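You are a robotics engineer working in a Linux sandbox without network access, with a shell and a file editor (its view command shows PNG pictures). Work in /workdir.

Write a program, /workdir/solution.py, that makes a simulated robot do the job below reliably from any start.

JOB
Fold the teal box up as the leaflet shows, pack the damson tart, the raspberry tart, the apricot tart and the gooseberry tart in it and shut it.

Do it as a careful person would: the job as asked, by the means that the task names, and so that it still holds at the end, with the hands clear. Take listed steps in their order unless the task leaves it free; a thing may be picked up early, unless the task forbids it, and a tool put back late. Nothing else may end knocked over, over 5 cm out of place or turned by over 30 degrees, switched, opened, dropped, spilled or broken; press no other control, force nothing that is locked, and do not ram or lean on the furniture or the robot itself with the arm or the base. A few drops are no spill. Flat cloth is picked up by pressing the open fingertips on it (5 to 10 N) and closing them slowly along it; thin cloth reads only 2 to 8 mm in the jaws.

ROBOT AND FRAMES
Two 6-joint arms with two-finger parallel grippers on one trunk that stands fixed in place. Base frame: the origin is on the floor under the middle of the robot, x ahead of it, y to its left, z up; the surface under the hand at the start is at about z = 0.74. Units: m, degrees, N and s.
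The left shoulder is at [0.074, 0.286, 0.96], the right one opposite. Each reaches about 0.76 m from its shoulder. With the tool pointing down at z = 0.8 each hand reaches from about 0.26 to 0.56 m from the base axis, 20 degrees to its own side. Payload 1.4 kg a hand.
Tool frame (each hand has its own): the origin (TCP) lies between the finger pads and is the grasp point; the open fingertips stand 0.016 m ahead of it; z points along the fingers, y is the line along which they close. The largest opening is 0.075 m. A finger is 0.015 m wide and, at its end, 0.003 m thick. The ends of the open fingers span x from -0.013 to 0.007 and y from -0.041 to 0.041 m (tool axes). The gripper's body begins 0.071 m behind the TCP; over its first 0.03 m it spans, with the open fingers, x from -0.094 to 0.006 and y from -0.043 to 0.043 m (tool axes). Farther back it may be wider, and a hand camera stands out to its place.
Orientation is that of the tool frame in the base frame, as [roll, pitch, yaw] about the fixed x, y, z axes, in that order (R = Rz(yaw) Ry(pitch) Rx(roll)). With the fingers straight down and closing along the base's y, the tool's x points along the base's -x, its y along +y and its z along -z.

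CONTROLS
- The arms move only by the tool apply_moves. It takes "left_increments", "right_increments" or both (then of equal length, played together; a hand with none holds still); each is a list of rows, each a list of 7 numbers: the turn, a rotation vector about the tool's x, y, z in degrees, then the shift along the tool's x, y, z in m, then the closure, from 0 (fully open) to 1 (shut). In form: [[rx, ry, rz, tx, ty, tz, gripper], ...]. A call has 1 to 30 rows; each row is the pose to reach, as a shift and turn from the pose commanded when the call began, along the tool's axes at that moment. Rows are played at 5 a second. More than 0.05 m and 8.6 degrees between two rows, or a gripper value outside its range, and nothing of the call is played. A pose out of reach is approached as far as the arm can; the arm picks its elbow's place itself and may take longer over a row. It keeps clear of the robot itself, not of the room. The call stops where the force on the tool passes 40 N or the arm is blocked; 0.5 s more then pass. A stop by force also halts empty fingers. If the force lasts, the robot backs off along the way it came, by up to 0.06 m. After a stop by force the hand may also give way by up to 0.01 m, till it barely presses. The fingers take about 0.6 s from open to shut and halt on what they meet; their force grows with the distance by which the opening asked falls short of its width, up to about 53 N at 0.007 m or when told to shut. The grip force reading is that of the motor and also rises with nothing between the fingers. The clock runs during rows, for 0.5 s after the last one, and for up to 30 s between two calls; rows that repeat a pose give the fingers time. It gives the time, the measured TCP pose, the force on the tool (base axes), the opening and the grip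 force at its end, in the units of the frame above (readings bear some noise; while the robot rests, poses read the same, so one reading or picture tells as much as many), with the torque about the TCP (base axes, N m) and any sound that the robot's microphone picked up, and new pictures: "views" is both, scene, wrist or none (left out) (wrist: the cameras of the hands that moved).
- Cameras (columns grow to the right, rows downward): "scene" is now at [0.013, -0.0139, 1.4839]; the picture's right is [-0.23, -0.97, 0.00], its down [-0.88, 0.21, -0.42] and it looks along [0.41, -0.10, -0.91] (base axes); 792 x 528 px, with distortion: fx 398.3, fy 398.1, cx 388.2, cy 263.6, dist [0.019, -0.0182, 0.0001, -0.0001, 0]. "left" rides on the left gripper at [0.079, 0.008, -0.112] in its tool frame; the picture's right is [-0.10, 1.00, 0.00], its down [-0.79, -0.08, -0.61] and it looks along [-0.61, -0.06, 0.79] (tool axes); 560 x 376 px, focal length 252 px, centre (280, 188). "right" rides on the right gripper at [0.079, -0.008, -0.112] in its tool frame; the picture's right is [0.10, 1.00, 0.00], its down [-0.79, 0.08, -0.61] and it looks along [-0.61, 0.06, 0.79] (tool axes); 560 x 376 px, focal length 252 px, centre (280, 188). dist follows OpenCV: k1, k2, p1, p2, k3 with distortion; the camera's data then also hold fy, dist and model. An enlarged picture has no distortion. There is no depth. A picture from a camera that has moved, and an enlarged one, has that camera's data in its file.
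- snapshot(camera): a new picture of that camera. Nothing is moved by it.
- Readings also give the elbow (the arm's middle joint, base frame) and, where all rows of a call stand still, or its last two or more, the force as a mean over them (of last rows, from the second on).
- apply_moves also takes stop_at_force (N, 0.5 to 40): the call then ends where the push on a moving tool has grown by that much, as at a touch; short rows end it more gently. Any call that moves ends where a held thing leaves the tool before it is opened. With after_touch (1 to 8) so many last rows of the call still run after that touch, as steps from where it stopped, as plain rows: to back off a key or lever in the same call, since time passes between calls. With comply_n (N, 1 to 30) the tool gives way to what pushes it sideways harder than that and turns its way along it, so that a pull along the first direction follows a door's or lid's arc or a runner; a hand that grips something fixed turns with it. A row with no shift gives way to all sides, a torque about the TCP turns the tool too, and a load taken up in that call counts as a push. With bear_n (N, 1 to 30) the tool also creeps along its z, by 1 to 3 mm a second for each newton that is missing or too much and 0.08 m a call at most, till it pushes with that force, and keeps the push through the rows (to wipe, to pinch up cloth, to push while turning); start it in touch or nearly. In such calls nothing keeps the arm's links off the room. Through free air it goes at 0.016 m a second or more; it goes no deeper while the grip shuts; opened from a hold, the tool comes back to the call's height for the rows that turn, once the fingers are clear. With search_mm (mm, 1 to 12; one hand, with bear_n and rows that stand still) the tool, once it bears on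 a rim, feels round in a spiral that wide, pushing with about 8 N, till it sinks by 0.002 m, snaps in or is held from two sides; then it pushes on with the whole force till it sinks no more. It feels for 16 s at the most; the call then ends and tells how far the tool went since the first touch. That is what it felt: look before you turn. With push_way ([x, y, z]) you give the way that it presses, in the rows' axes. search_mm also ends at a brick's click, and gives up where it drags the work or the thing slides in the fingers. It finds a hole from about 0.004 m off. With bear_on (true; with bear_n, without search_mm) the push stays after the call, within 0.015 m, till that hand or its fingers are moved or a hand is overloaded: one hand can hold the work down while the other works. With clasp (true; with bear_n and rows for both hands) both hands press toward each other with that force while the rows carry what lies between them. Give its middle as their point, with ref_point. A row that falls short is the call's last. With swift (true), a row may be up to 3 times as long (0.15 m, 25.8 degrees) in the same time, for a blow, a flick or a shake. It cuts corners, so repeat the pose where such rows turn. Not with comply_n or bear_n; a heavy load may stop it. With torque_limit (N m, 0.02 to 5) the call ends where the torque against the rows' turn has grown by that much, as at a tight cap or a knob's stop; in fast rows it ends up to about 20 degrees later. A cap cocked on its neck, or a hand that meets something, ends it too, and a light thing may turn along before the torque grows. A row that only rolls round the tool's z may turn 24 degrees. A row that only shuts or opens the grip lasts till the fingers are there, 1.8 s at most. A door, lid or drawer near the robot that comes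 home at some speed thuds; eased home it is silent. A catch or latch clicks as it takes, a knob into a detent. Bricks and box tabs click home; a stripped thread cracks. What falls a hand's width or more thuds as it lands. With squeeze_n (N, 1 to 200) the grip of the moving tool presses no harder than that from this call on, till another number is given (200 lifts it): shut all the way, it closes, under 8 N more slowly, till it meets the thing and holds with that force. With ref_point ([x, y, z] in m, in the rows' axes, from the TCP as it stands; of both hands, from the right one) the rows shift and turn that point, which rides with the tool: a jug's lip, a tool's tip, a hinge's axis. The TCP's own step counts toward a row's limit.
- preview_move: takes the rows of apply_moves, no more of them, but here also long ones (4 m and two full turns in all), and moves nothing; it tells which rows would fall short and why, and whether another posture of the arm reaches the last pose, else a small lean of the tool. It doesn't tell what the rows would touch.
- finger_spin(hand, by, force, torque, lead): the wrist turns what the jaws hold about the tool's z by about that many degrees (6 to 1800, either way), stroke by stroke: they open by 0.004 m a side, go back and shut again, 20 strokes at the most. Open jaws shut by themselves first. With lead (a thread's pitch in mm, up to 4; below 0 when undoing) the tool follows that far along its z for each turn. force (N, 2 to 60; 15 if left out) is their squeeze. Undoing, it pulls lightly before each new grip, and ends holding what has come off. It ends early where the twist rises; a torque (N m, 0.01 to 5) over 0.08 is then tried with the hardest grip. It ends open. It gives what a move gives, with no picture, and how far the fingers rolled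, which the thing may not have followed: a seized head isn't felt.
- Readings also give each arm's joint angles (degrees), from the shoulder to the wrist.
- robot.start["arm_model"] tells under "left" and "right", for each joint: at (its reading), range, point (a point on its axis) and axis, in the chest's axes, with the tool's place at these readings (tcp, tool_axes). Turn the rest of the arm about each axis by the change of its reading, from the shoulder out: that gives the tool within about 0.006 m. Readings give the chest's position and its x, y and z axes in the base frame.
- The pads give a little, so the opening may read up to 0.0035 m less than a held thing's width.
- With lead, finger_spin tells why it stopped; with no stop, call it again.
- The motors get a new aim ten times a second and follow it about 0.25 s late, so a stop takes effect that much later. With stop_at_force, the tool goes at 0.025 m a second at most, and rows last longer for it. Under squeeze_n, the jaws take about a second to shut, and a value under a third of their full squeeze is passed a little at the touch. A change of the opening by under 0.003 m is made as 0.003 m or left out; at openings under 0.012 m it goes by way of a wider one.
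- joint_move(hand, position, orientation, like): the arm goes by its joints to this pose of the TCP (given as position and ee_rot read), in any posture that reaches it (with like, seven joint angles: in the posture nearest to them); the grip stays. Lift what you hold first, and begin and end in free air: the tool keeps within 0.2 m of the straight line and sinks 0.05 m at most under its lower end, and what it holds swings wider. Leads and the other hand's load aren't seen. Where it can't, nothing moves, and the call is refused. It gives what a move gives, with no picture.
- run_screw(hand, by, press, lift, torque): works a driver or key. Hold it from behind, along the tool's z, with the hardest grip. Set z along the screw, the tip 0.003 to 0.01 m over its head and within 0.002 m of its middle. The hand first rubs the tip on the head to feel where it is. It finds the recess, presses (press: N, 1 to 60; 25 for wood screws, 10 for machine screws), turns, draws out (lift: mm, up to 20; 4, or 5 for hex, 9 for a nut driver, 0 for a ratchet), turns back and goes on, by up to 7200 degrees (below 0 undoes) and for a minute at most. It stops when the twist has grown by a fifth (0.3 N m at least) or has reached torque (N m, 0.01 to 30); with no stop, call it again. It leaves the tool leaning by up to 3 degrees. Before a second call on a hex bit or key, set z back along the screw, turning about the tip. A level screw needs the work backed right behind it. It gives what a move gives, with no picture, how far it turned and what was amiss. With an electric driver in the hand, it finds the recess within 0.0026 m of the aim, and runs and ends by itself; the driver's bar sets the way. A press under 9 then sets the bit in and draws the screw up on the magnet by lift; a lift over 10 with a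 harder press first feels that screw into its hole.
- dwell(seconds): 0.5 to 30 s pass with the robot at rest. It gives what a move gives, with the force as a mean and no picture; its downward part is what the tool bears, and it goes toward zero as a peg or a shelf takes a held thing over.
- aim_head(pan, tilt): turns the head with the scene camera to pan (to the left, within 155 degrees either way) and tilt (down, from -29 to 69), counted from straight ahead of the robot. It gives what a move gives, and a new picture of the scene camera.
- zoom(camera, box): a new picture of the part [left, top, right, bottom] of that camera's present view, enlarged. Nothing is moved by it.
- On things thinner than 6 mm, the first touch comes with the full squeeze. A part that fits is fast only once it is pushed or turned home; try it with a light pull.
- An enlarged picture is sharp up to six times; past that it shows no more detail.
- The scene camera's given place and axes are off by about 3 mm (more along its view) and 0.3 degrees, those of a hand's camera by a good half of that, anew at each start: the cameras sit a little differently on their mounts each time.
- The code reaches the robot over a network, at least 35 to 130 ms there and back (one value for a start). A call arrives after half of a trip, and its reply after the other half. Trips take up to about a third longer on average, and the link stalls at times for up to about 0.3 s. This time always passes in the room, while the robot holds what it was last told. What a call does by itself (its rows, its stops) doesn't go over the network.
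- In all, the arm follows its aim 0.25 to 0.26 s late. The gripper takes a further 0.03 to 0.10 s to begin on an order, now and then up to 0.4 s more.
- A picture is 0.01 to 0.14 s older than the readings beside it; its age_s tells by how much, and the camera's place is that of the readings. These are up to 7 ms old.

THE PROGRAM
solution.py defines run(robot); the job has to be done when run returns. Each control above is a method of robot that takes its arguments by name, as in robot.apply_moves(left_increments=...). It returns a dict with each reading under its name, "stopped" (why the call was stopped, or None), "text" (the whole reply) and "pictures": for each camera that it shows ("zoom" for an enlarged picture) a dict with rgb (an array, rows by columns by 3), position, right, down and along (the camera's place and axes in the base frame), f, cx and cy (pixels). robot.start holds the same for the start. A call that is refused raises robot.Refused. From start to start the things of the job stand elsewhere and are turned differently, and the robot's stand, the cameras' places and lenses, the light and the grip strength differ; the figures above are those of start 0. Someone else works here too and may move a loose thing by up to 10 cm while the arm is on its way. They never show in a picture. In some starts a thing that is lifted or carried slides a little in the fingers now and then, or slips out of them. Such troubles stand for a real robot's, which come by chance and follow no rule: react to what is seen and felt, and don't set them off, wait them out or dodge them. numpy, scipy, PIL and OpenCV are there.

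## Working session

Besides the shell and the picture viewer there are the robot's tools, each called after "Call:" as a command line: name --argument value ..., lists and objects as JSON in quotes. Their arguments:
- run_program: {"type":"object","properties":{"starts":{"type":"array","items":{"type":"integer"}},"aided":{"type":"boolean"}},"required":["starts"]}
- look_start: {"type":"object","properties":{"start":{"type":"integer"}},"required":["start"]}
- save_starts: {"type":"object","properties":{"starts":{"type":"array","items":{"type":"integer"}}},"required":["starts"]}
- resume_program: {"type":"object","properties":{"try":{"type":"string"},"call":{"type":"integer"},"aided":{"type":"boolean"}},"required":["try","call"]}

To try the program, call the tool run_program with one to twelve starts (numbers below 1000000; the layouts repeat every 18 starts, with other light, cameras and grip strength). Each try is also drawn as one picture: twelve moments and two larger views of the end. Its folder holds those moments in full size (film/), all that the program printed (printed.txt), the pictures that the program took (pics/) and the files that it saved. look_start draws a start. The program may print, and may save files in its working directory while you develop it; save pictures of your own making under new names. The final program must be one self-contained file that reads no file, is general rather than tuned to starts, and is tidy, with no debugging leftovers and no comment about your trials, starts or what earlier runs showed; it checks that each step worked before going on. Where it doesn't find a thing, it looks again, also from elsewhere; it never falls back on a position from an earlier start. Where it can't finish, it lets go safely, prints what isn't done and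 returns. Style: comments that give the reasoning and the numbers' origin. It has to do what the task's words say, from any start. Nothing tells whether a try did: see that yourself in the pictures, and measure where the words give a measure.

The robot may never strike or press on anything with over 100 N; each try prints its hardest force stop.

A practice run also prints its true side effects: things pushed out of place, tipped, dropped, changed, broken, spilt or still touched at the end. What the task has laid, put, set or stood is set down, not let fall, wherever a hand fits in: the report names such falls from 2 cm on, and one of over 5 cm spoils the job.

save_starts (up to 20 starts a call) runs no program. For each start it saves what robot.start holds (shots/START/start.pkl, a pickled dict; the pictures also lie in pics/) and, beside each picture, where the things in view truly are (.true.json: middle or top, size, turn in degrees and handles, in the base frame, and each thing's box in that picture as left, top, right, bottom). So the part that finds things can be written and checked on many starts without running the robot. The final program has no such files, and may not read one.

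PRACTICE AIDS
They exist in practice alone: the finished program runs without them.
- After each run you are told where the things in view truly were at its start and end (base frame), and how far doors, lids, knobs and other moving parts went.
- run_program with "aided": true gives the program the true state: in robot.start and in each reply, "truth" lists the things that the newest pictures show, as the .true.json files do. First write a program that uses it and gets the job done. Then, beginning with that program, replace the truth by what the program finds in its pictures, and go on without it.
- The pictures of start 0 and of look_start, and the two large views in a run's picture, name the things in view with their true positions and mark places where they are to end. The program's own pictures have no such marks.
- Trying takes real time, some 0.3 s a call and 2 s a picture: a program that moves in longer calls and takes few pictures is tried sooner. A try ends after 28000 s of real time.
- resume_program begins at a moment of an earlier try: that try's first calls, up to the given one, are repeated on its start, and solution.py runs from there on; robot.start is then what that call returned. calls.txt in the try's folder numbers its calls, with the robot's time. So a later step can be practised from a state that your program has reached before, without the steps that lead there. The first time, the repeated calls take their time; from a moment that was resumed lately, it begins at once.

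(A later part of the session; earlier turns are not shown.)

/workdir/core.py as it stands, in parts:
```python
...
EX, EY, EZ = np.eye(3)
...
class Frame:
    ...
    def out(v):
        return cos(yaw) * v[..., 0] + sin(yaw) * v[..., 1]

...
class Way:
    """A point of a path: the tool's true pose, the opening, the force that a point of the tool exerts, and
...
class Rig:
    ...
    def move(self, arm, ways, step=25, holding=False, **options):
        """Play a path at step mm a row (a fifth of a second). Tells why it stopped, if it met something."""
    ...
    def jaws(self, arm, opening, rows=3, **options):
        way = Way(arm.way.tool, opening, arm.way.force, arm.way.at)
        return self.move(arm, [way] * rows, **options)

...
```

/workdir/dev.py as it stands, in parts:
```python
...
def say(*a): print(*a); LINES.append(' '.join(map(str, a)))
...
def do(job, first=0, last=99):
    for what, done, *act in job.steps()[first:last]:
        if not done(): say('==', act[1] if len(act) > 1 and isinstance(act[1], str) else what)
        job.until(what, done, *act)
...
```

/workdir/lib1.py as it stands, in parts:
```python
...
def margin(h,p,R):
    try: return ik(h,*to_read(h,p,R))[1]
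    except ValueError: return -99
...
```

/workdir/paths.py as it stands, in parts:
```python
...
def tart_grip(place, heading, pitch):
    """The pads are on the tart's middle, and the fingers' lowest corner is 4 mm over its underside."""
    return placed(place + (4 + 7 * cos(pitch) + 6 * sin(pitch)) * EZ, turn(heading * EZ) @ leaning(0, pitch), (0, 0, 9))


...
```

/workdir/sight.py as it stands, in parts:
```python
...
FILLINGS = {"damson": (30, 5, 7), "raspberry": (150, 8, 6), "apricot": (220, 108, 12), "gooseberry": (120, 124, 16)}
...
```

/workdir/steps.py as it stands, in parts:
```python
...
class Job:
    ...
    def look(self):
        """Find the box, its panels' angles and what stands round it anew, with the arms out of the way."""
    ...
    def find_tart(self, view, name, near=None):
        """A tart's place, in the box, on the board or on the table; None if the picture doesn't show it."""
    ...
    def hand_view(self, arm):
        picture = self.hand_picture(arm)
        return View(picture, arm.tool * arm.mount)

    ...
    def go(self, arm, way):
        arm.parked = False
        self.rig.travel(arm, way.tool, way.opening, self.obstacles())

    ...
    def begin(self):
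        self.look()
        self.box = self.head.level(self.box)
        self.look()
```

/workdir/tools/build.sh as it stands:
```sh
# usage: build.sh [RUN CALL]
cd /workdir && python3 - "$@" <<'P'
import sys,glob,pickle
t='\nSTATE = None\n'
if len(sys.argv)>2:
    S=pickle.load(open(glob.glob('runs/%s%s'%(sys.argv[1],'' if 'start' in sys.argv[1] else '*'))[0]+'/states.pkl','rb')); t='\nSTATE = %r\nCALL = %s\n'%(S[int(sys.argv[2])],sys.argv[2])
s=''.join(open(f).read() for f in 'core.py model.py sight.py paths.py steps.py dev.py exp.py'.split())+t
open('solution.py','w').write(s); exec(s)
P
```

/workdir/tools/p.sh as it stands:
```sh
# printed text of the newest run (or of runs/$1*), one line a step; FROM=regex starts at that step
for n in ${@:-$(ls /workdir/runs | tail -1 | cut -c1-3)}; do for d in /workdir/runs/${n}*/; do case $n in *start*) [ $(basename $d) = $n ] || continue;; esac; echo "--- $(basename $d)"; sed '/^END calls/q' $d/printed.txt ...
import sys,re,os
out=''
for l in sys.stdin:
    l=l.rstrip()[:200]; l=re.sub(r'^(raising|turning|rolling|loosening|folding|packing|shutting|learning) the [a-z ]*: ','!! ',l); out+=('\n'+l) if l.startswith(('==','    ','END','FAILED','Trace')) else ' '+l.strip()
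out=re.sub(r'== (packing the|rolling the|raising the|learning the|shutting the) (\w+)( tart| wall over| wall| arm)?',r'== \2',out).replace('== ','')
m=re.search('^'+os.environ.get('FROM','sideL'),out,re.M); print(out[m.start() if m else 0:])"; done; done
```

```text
truly, at the start (base frame, m): teal box middle [0.344, 0.268, 0.741], turned -15.0 degrees; damson tart middle [0.503, -0.049, 0.761], turned -169.0 degrees; teal box inside top [0.345, 0.27, 0.743], turned -15.0 degrees; raspberry tart middle [0.421, -0.064, 0.761], turned -146.0 degrees; apricot tart middle [0.52, -0.137, 0.761], turned -123.0 degrees; gooseberry tart middle [0.437, -0.153, 0.761], turned -100.0 degrees; teal box front wall middle [0.316, 0.161, 0.741], turned to -0.0 degrees (shut 90.0, open 0.0); teal box wall top middle [0.309, 0.134, 0.741], turned to -0.0 degrees (shut 90.0, open 0.0); teal box inner wall middle [0.302, 0.108, 0.741], turned to 0.0 degrees (shut 90.0, open 0.0); teal box left side middle [0.242, 0.295, 0.741], turned to 0.0 degrees (shut 90.0, open 0.0); teal box left front ear middle [0.213, 0.186, 0.741], turned to -0.0 degrees (shut 90.0, open 0.0); teal box right side middle [0.446, 0.241, 0.741], turned to 0.0 degrees (shut 90.0, open 0.0); teal box right front ear middle [0.417, 0.132, 0.741], turned to -0.0 degrees (shut 90.0, open 0.0); teal box back wall middle [0.373, 0.375, 0.741], turned to -0.0 degrees (shut 90.0, open 0.0); teal box left back ear middle [0.27, 0.402, 0.741], turned to 0.0 degrees (shut 90.0, open 0.0); teal box right back ear middle [0.474, 0.347, 0.741], turned to 0.0 degrees (shut 90.0, open 0.0)
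truly, at the end (base frame, m): teal box middle [0.425, 0.135, 0.741], turned 15.0 degrees; damson tart middle [0.448, 0.179, 0.752], turned -154.0 degrees; teal box inside top [0.425, 0.137, 0.743], turned 15.0 degrees; raspberry tart middle [0.382, 0.16, 0.752], turned -131.0 degrees; apricot tart middle [0.468, 0.112, 0.752], turned -138.0 degrees; gooseberry tart middle [0.401, 0.092, 0.752], turned -55.0 degrees; wooden peg middle [0.3, -0.92, 0.748], turned -75.0 degrees
truly, parts that move: teal box front wall turns from 90 (shut) to 0 (open) degrees: -0 at the start, -0.1 to 91 on the way, 89.4 at the end; teal box wall top turns from 90 (shut) to 0 (open) degrees: -0 at the start, -0 to 97.5 on the way, 82.6 at the end; teal box inner wall turns from 90 (shut) to 0 (open) degrees: 0 at the start, 0 to 111.1 on the way, 96.4 at the end; teal box left side turns from 90 (shut) to 0 (open) degrees: 0 at the start, -0.1 to 132.2 on the way, 89.2 at the end; teal box left front ear turns from 90 (shut) to 0 (open) degrees: -0 at the start, -0.3 to 148.9 on the way, 89.6 at the end; teal box right side turns from 90 (shut) to 0 (open) degrees: 0 at the start, 0 to 132.7 on the way, 89.2 at the end; teal box right front ear turns from 90 (shut) to 0 (open) degrees: -0 at the start, -0 to 146.9 on the way, 89.6 at the end; teal box back wall turns from 90 (shut) to 0 (open) degrees: -0 at the start, -0.3 to 90.5 on the way, 87.4 at the end

































































































































































































































































































































































































































































































































































































































































































































































































































































































































































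





















































































































































































































































































































































































































































































































































































































































































































































































































































































































































































































































































































































































































































































































































































































































































































































































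#641 s95 (423 138 15) back=88 lid=91 flap=90

start 84: the program ran to its end; ended at 1708 s after 609 calls; force stops 0; side effects: none; picture: runs/080_start84/film.png
truly, at the start (base frame, m): teal box middle [0.434, 0.338, 0.741], turned -5.0 degrees; damson tart middle [0.392, 0.015, 0.761], turned -149.0 degrees; teal box inside top [0.434, 0.34, 0.743], turned -5.0 degrees; raspberry tart middle [0.319, -0.028, 0.761], turned -126.0 degrees; apricot tart middle [0.438, -0.063, 0.761], turned -103.0 degrees; gooseberry tart middle [0.365, -0.105, 0.761], turned -80.0 degrees; teal box left front ear middle [0.319, 0.235, 0.741], turned to -0.0 degrees (shut 90.0, open 0.0); teal box wall top middle [0.421, 0.2, 0.741], turned to -0.0 degrees (shut 90.0, open 0.0); teal box front wall middle [0.424, 0.228, 0.741], turned to -0.0 degrees (shut 90.0, open 0.0); teal box inner wall middle [0.419, 0.173, 0.741], turned to 0.0 degrees (shut 90.0, open 0.0); teal box left side middle [0.329, 0.347, 0.741], turned to 0.0 degrees (shut 90.0, open 0.0); teal box right front ear middle [0.529, 0.216, 0.741], turned to -0.0 degrees (shut 90.0, open 0.0); teal box left back ear middle [0.339, 0.457, 0.741], turned to 0.0 degrees (shut 90.0, open 0.0); teal box right side middle [0.539, 0.328, 0.741], turned to 0.0 degrees (shut 90.0, open 0.0); teal box back wall middle [0.444, 0.448, 0.741], turned to -0.0 degrees (shut 90.0, open 0.0); cooling board middle [0.379, -0.045, 0.746], turned -149.0 degrees
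truly, at the end (base frame, m): teal box middle [0.419, 0.181, 0.741], turned 1.0 degrees; damson tart middle [0.384, 0.213, 0.752], turned -75.0 degrees; teal box inside top [0.419, 0.183, 0.743], turned 1.0 degrees; raspberry tart middle [0.453, 0.147, 0.752], turned -97.0 degrees; apricot tart middle [0.385, 0.142, 0.752], turned -19.0 degrees; gooseberry tart middle [0.456, 0.218, 0.752], turned -80.0 degrees; wooden peg middle [0.351, -0.87, 0.748], turned -75.0 degrees
truly, parts that move: teal box left front ear turns from 90 (shut) to 0 (open) degrees: -0 at the start, -1.3 to 149.6 on the way, 89.6 at the end; teal box wall top turns from 90 (shut) to 0 (open) degrees: -0 at the start, -0 to 97.4 on the way, 82.8 at the end; teal box front wall turns from 90 (shut) to 0 (open) degrees: -0 at the start, -0 to 90.9 on the way, 89.4 at the end; teal box inner wall turns from 90 (shut) to 0 (open) degrees: 0 at the start, 0 to 106.4 on the way, 96.3 at the end; teal box left side turns from 90 (shut) to 0 (open) degrees: 0 at the start, 0 to 131.4 on the way, 89.2 at the end; teal box right front ear turns from 90 (shut) to 0 (open) degrees: -0 at the start, -0 to 149.1 on the way, 89.6 at the end; teal box left back ear turns from 90 (shut) to 0 (open) degrees: 0 at the start, -0.1 to 149.9 on the way, 87.5 at the end; teal box right side turns from 90 (shut) to 0 (open) degrees: 0 at the start, 0 to 133.2 on the way, 89.2 at the end


































































































































































































































































































































































































































































































































































































































































































































































































































































































































































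





















































































































































































































































































































































































































































































































































































































































































































































































































































































































































































































































































































































































































































































































































































































































































































































































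#609 s98 (417 181 1) back=89 lid=95 flap=89

start 85: the program ran to its end; ended at 1665 s after 589 calls; force stops 0; side effects: none; picture: runs/080_start85/film.png
truly, at the start (base frame, m): teal box middle [0.408, 0.082, 0.741], turned 13.0 degrees; damson tart middle [0.442, -0.299, 0.761], turned 137.0 degrees; teal box inside top [0.408, 0.084, 0.743], turned 13.0 degrees; raspberry tart middle [0.381, -0.241, 0.761], turned 160.0 degrees; apricot tart middle [0.38, -0.364, 0.761], turned -177.0 degrees; gooseberry tart middle [0.319, -0.306, 0.761], turned -154.0 degrees; teal box left side middle [0.305, 0.058, 0.741], turned to 0.0 degrees (shut 90.0, open 0.0); teal box left front ear middle [0.331, -0.051, 0.741], turned to -0.0 degrees (shut 90.0, open 0.0); teal box left back ear middle [0.28, 0.165, 0.741], turned to 0.0 degrees (shut 90.0, open 0.0); cooling board middle [0.38, -0.303, 0.746], turned 137.0 degrees; teal box front wall middle [0.433, -0.026, 0.741], turned to -0.0 degrees (shut 90.0, open 0.0); teal box wall top middle [0.439, -0.053, 0.741], turned to -0.0 degrees (shut 90.0, open 0.0); teal box inner wall middle [0.445, -0.079, 0.741], turned to 0.0 degrees (shut 90.0, open 0.0); teal box back wall middle [0.383, 0.19, 0.741], turned to -0.0 degrees (shut 90.0, open 0.0); teal box right side middle [0.511, 0.106, 0.741], turned to 0.0 degrees (shut 90.0, open 0.0); teal box left lid wing middle [0.265, 0.274, 0.741], turned to 0.0 degrees (shut 90.0, open 0.0)
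truly, at the end (base frame, m): teal box middle [0.422, 0.137, 0.741], turned 15.0 degrees; damson tart middle [0.447, 0.183, 0.752], turned 152.0 degrees; raspberry tart middle [0.466, 0.113, 0.752], turned 145.0 degrees; apricot tart middle [0.378, 0.163, 0.752], turned -162.0 degrees; gooseberry tart middle [0.395, 0.095, 0.752], turned -110.0 degrees
truly, parts that move: teal box left side turns from 90 (shut) to 0 (open) degrees: 0 at the start, 0 to 132.9 on the way, 89.3 at the end; teal box left front ear turns from 90 (shut) to 0 (open) degrees: -0 at the start, -0.9 to 147.3 on the way, 89.6 at the end; teal box left back ear turns from 90 (shut) to 0 (open) degrees: 0 at the start, 0 to 149.9 on the way, 87.5 at the end; teal box front wall turns from 90 (shut) to 0 (open) degrees: -0 at the start, -0 to 90.9 on the way, 89.4 at the end; teal box wall top turns from 90 (shut) to 0 (open) degrees: -0 at the start, -0 to 96.4 on the way, 84 at the end; teal box inner wall turns from 90 (shut) to 0 (open) degrees: 0 at the start, 0 to 105.7 on the way, 95.1 at the end; teal box back wall turns from 90 (shut) to 0 (open) degrees: -0 at the start, -1 to 90.5 on the way, 87.4 at the end; teal box right side turns from 90 (shut) to 0 (open) degrees: 0 at the start, 0 to 132.9 on the way, 89.4 at the end









































































































































































































































































































































































































































































































































































































































































































































































































































































































































































































































































































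













































































































































































































































































































































































































































































































































































































































































































































































































































































































































































































































































































































































































































































































































































































































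#589 s94 (422 140 15) back=88 lid=92 flap=90

start 87: the program ran to its end; ended at 1710 s after 616 calls; force stops 0; side effects: none; picture: runs/080_start87/film.png
truly, at the start (base frame, m): teal box middle [0.328, 0.155, 0.741], turned -5.0 degrees; damson tart middle [0.567, -0.12, 0.761], turned 84.0 degrees; teal box inside top [0.328, 0.157, 0.743], turned -5.0 degrees; raspberry tart middle [0.576, -0.036, 0.761], turned 107.0 degrees; apricot tart middle [0.477, -0.11, 0.761], turned 130.0 degrees; gooseberry tart middle [0.487, -0.026, 0.761], turned 153.0 degrees; teal box front wall middle [0.318, 0.045, 0.741], turned to -0.0 degrees (shut 90.0, open 0.0); teal box left side middle [0.222, 0.164, 0.741], turned to 0.0 degrees (shut 90.0, open 0.0); teal box wall top middle [0.316, 0.018, 0.741], turned to -0.0 degrees (shut 90.0, open 0.0); teal box left front ear middle [0.213, 0.052, 0.741], turned to -0.0 degrees (shut 90.0, open 0.0); teal box right side middle [0.433, 0.147, 0.741], turned to 0.0 degrees (shut 90.0, open 0.0); teal box inner wall middle [0.314, -0.009, 0.741], turned to 0.0 degrees (shut 90.0, open 0.0); teal box back wall middle [0.337, 0.266, 0.741], turned to -0.0 degrees (shut 90.0, open 0.0); teal box right front ear middle [0.424, 0.035, 0.741], turned to -0.0 degrees (shut 90.0, open 0.0); teal box left back ear middle [0.232, 0.274, 0.741], turned to 0.0 degrees (shut 90.0, open 0.0); teal box right back ear middle [0.442, 0.256, 0.741], turned to 0.0 degrees (shut 90.0, open 0.0)
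truly, at the end (base frame, m): teal box middle [0.427, 0.139, 0.741], turned 15.0 degrees; teal box inside top [0.426, 0.14, 0.743], turned 15.0 degrees; raspberry tart middle [0.469, 0.115, 0.752], turned 92.0 degrees; apricot tart middle [0.383, 0.163, 0.752], turned 144.0 degrees; gooseberry tart middle [0.404, 0.093, 0.752], turned -103.0 degrees; wooden peg middle [0.3, -0.92, 0.748], turned -75.0 degrees
truly, parts that move: teal box front wall turns from 90 (shut) to 0 (open) degrees: -0 at the start, -0 to 90.7 on the way, 89.4 at the end; teal box left side turns from 90 (shut) to 0 (open) degrees: 0 at the start, 0 to 132.9 on the way, 90.1 at the end; teal box wall top turns from 90 (shut) to 0 (open) degrees: -0 at the start, -0 to 97.5 on the way, 83.2 at the end; teal box left front ear turns from 90 (shut) to 0 (open) degrees: -0 at the start, -0.8 to 146.3 on the way, 89.6 at the end; teal box right side turns from 90 (shut) to 0 (open) degrees: 0 at the start, 0 to 132.8 on the way, 89.2 at the end; teal box inner wall turns from 90 (shut) to 0 (open) degrees: 0 at the start, 0 to 105.2 on the way, 95.9 at the end; teal box back wall turns from 90 (shut) to 0 (open) degrees: -0 at the start, -1.3 to 90.5 on the way, 87.4 at the end; teal box right front ear turns from 90 (shut) to 0 (open) degrees: -0 at the start, -0 to 147.6 on the way, 89.6 at the end







































































































































































































































































































































































































































































































































































































































































































































































































































































































































































































































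















































































































































































































































































































































































































































































































































































































































































































































































































































































































































































































































































































































































































































































































































































































































































































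#616 s96 (427 141 16) back=88 lid=92 flap=90

start 88: the program ran to its end; ended at 1682 s after 610 calls; force stops 0; side effects: none; picture: runs/080_start88/film.png
truly, at the start (base frame, m): teal box middle [0.35, 0.087, 0.741], turned 52.0 degrees; damson tart middle [0.505, -0.209, 0.761], turned 157.0 degrees; teal box inside top [0.349, 0.088, 0.743], turned 52.0 degrees; raspberry tart middle [0.427, -0.176, 0.761], turned -180.0 degrees; apricot tart middle [0.47, -0.292, 0.761], turned -157.0 degrees; gooseberry tart middle [0.392, -0.259, 0.761], turned -134.0 degrees; cooling board middle [0.449, -0.234, 0.746], turned 157.0 degrees; teal box left side middle [0.285, 0.003, 0.741], turned to 0.0 degrees (shut 90.0, open 0.0); teal box left back ear middle [0.198, 0.07, 0.741], turned to 0.0 degrees (shut 90.0, open 0.0); teal box back wall middle [0.262, 0.154, 0.741], turned to -0.0 degrees (shut 90.0, open 0.0); teal box left front ear middle [0.375, -0.066, 0.741], turned to -0.0 degrees (shut 90.0, open 0.0); teal box front wall middle [0.438, 0.019, 0.741], turned to -0.0 degrees (shut 90.0, open 0.0); teal box right side middle [0.415, 0.17, 0.741], turned to -0.0 degrees (shut 90.0, open 0.0); teal box right back ear middle [0.327, 0.237, 0.741], turned to 0.0 degrees (shut 90.0, open 0.0); teal box lid middle [0.179, 0.219, 0.741], turned to -0.0 degrees (shut 90.0, open 0.0); teal box wall top middle [0.459, 0.002, 0.741], turned to 0.0 degrees (shut 90.0, open 0.0)
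truly, at the end (base frame, m): teal box middle [0.423, 0.141, 0.741], turned 15.0 degrees; damson tart middle [0.448, 0.184, 0.752], turned 158.0 degrees; teal box inside top [0.422, 0.143, 0.743], turned 15.0 degrees; raspberry tart middle [0.465, 0.117, 0.752], turned 165.0 degrees; apricot tart middle [0.379, 0.166, 0.752], turned -127.0 degrees; gooseberry tart middle [0.398, 0.095, 0.752], turned -29.0 degrees
truly, parts that move: teal box left side turns from 90 (shut) to 0 (open) degrees: 0 at the start, 0 to 133 on the way, 89.6 at the end; teal box left back ear turns from 90 (shut) to 0 (open) degrees: 0 at the start, -0.1 to 149.6 on the way, 87.4 at the end; teal box back wall turns from 90 (shut) to 0 (open) degrees: -0 at the start, -1.3 to 90.5 on the way, 87.3 at the end; teal box left front ear turns from 90 (shut) to 0 (open) degrees: -0 at the start, -0.4 to 145.4 on the way, 89.6 at the end; teal box front wall turns from 90 (shut) to 0 (open) degrees: -0 at the start, -0 to 90.9 on the way, 89.4 at the end; teal box right side turns from 90 (shut) to 0 (open) degrees: -0 at the start, -0 to 132.9 on the way, 89.5 at the end; teal box right back ear turns from 90 (shut) to 0 (open) degrees: 0 at the start, -0.1 to 149.5 on the way, 87.4 at the end; teal box lid turns from 90 (shut) to 0 (open) degrees: -0 at the start, -1.8 to 92.6 on the way, 92.6 at the end































































































































































































































































































































































































































































































































































































































































































































































































































































































































































































































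























































































































































































































































































































































































































































































































































































































































































































































































































































































































































































































































































































































































































































































































































































































































































































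#610 s94 (421 137 15) back=87 lid=93 flap=90

start 89: the program ran to its end; ended at 1570 s after 572 calls; force stops 0; side effects: none; picture: runs/080_start89/film.png
truly, at the start (base frame, m): teal box middle [0.463, 0.247, 0.741], turned 17.0 degrees; damson tart middle [0.386, -0.218, 0.761], turned 28.0 degrees; teal box inside top [0.463, 0.249, 0.743], turned 17.0 degrees; raspberry tart middle [0.46, -0.179, 0.761], turned 51.0 degrees; apricot tart middle [0.343, -0.139, 0.761], turned 74.0 degrees; gooseberry tart middle [0.417, -0.099, 0.761], turned 97.0 degrees; cooling board middle [0.401, -0.159, 0.746], turned 28.0 degrees; teal box left side middle [0.362, 0.216, 0.741], turned to 0.0 degrees (shut 90.0, open 0.0); teal box left front ear middle [0.396, 0.109, 0.741], turned to -0.0 degrees (shut 90.0, open 0.0); teal box front wall middle [0.496, 0.141, 0.741], turned to -0.0 degrees (shut 90.0, open 0.0); teal box wall top middle [0.504, 0.115, 0.741], turned to -0.0 degrees (shut 90.0, open 0.0); teal box left back ear middle [0.33, 0.322, 0.741], turned to 0.0 degrees (shut 90.0, open 0.0); teal box inner wall middle [0.512, 0.09, 0.741], turned to 0.0 degrees (shut 90.0, open 0.0); teal box back wall middle [0.431, 0.353, 0.741], turned to -0.0 degrees (shut 90.0, open 0.0); teal box right side middle [0.564, 0.278, 0.741], turned to 0.0 degrees (shut 90.0, open 0.0); teal box right front ear middle [0.597, 0.171, 0.741], turned to -0.0 degrees (shut 90.0, open 0.0)
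truly, at the end (base frame, m): teal box middle [0.424, 0.139, 0.741], turned 14.0 degrees; teal box inside top [0.424, 0.14, 0.743], turned 14.0 degrees; raspberry tart middle [0.382, 0.165, 0.752], turned 66.0 degrees; apricot tart middle [0.467, 0.115, 0.752], turned 44.0 degrees; gooseberry tart middle [0.399, 0.096, 0.752], turned 142.0 degrees; wooden peg middle [0.35, -0.87, 0.748], turned -75.0 degrees
truly, parts that move: teal box left side turns from 90 (shut) to 0 (open) degrees: 0 at the start, 0 to 132.9 on the way, 89.3 at the end; teal box left front ear turns from 90 (shut) to 0 (open) degrees: -0 at the start, -0.3 to 149.2 on the way, 89.6 at the end; teal box front wall turns from 90 (shut) to 0 (open) degrees: -0 at the start, -0 to 90.9 on the way, 89.4 at the end; teal box wall top turns from 90 (shut) to 0 (open) degrees: -0 at the start, -0 to 97.2 on the way, 85.3 at the end; teal box left back ear turns from 90 (shut) to 0 (open) degrees: 0 at the start, -0.1 to 149.6 on the way, 87.4 at the end; teal box inner wall turns from 90 (shut) to 0 (open) degrees: 0 at the start, 0 to 106.7 on the way, 93.8 at the end; teal box back wall turns from 90 (shut) to 0 (open) degrees: -0 at the start, -1 to 90.5 on the way, 87.4 at the end; teal box right side turns from 90 (shut) to 0 (open) degrees: 0 at the start, 0 to 132.8 on the way, 89.3 at the end











































































































































































































































































































































































































































































































































































































































































































































































































































































































































































































































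











































































































































































































































































































































































































































































































































































































































































































































































































































































































































































































































































































































































































































































































































































































































































































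#572 s95 (424 140 14) back=89 lid=95 flap=90
```

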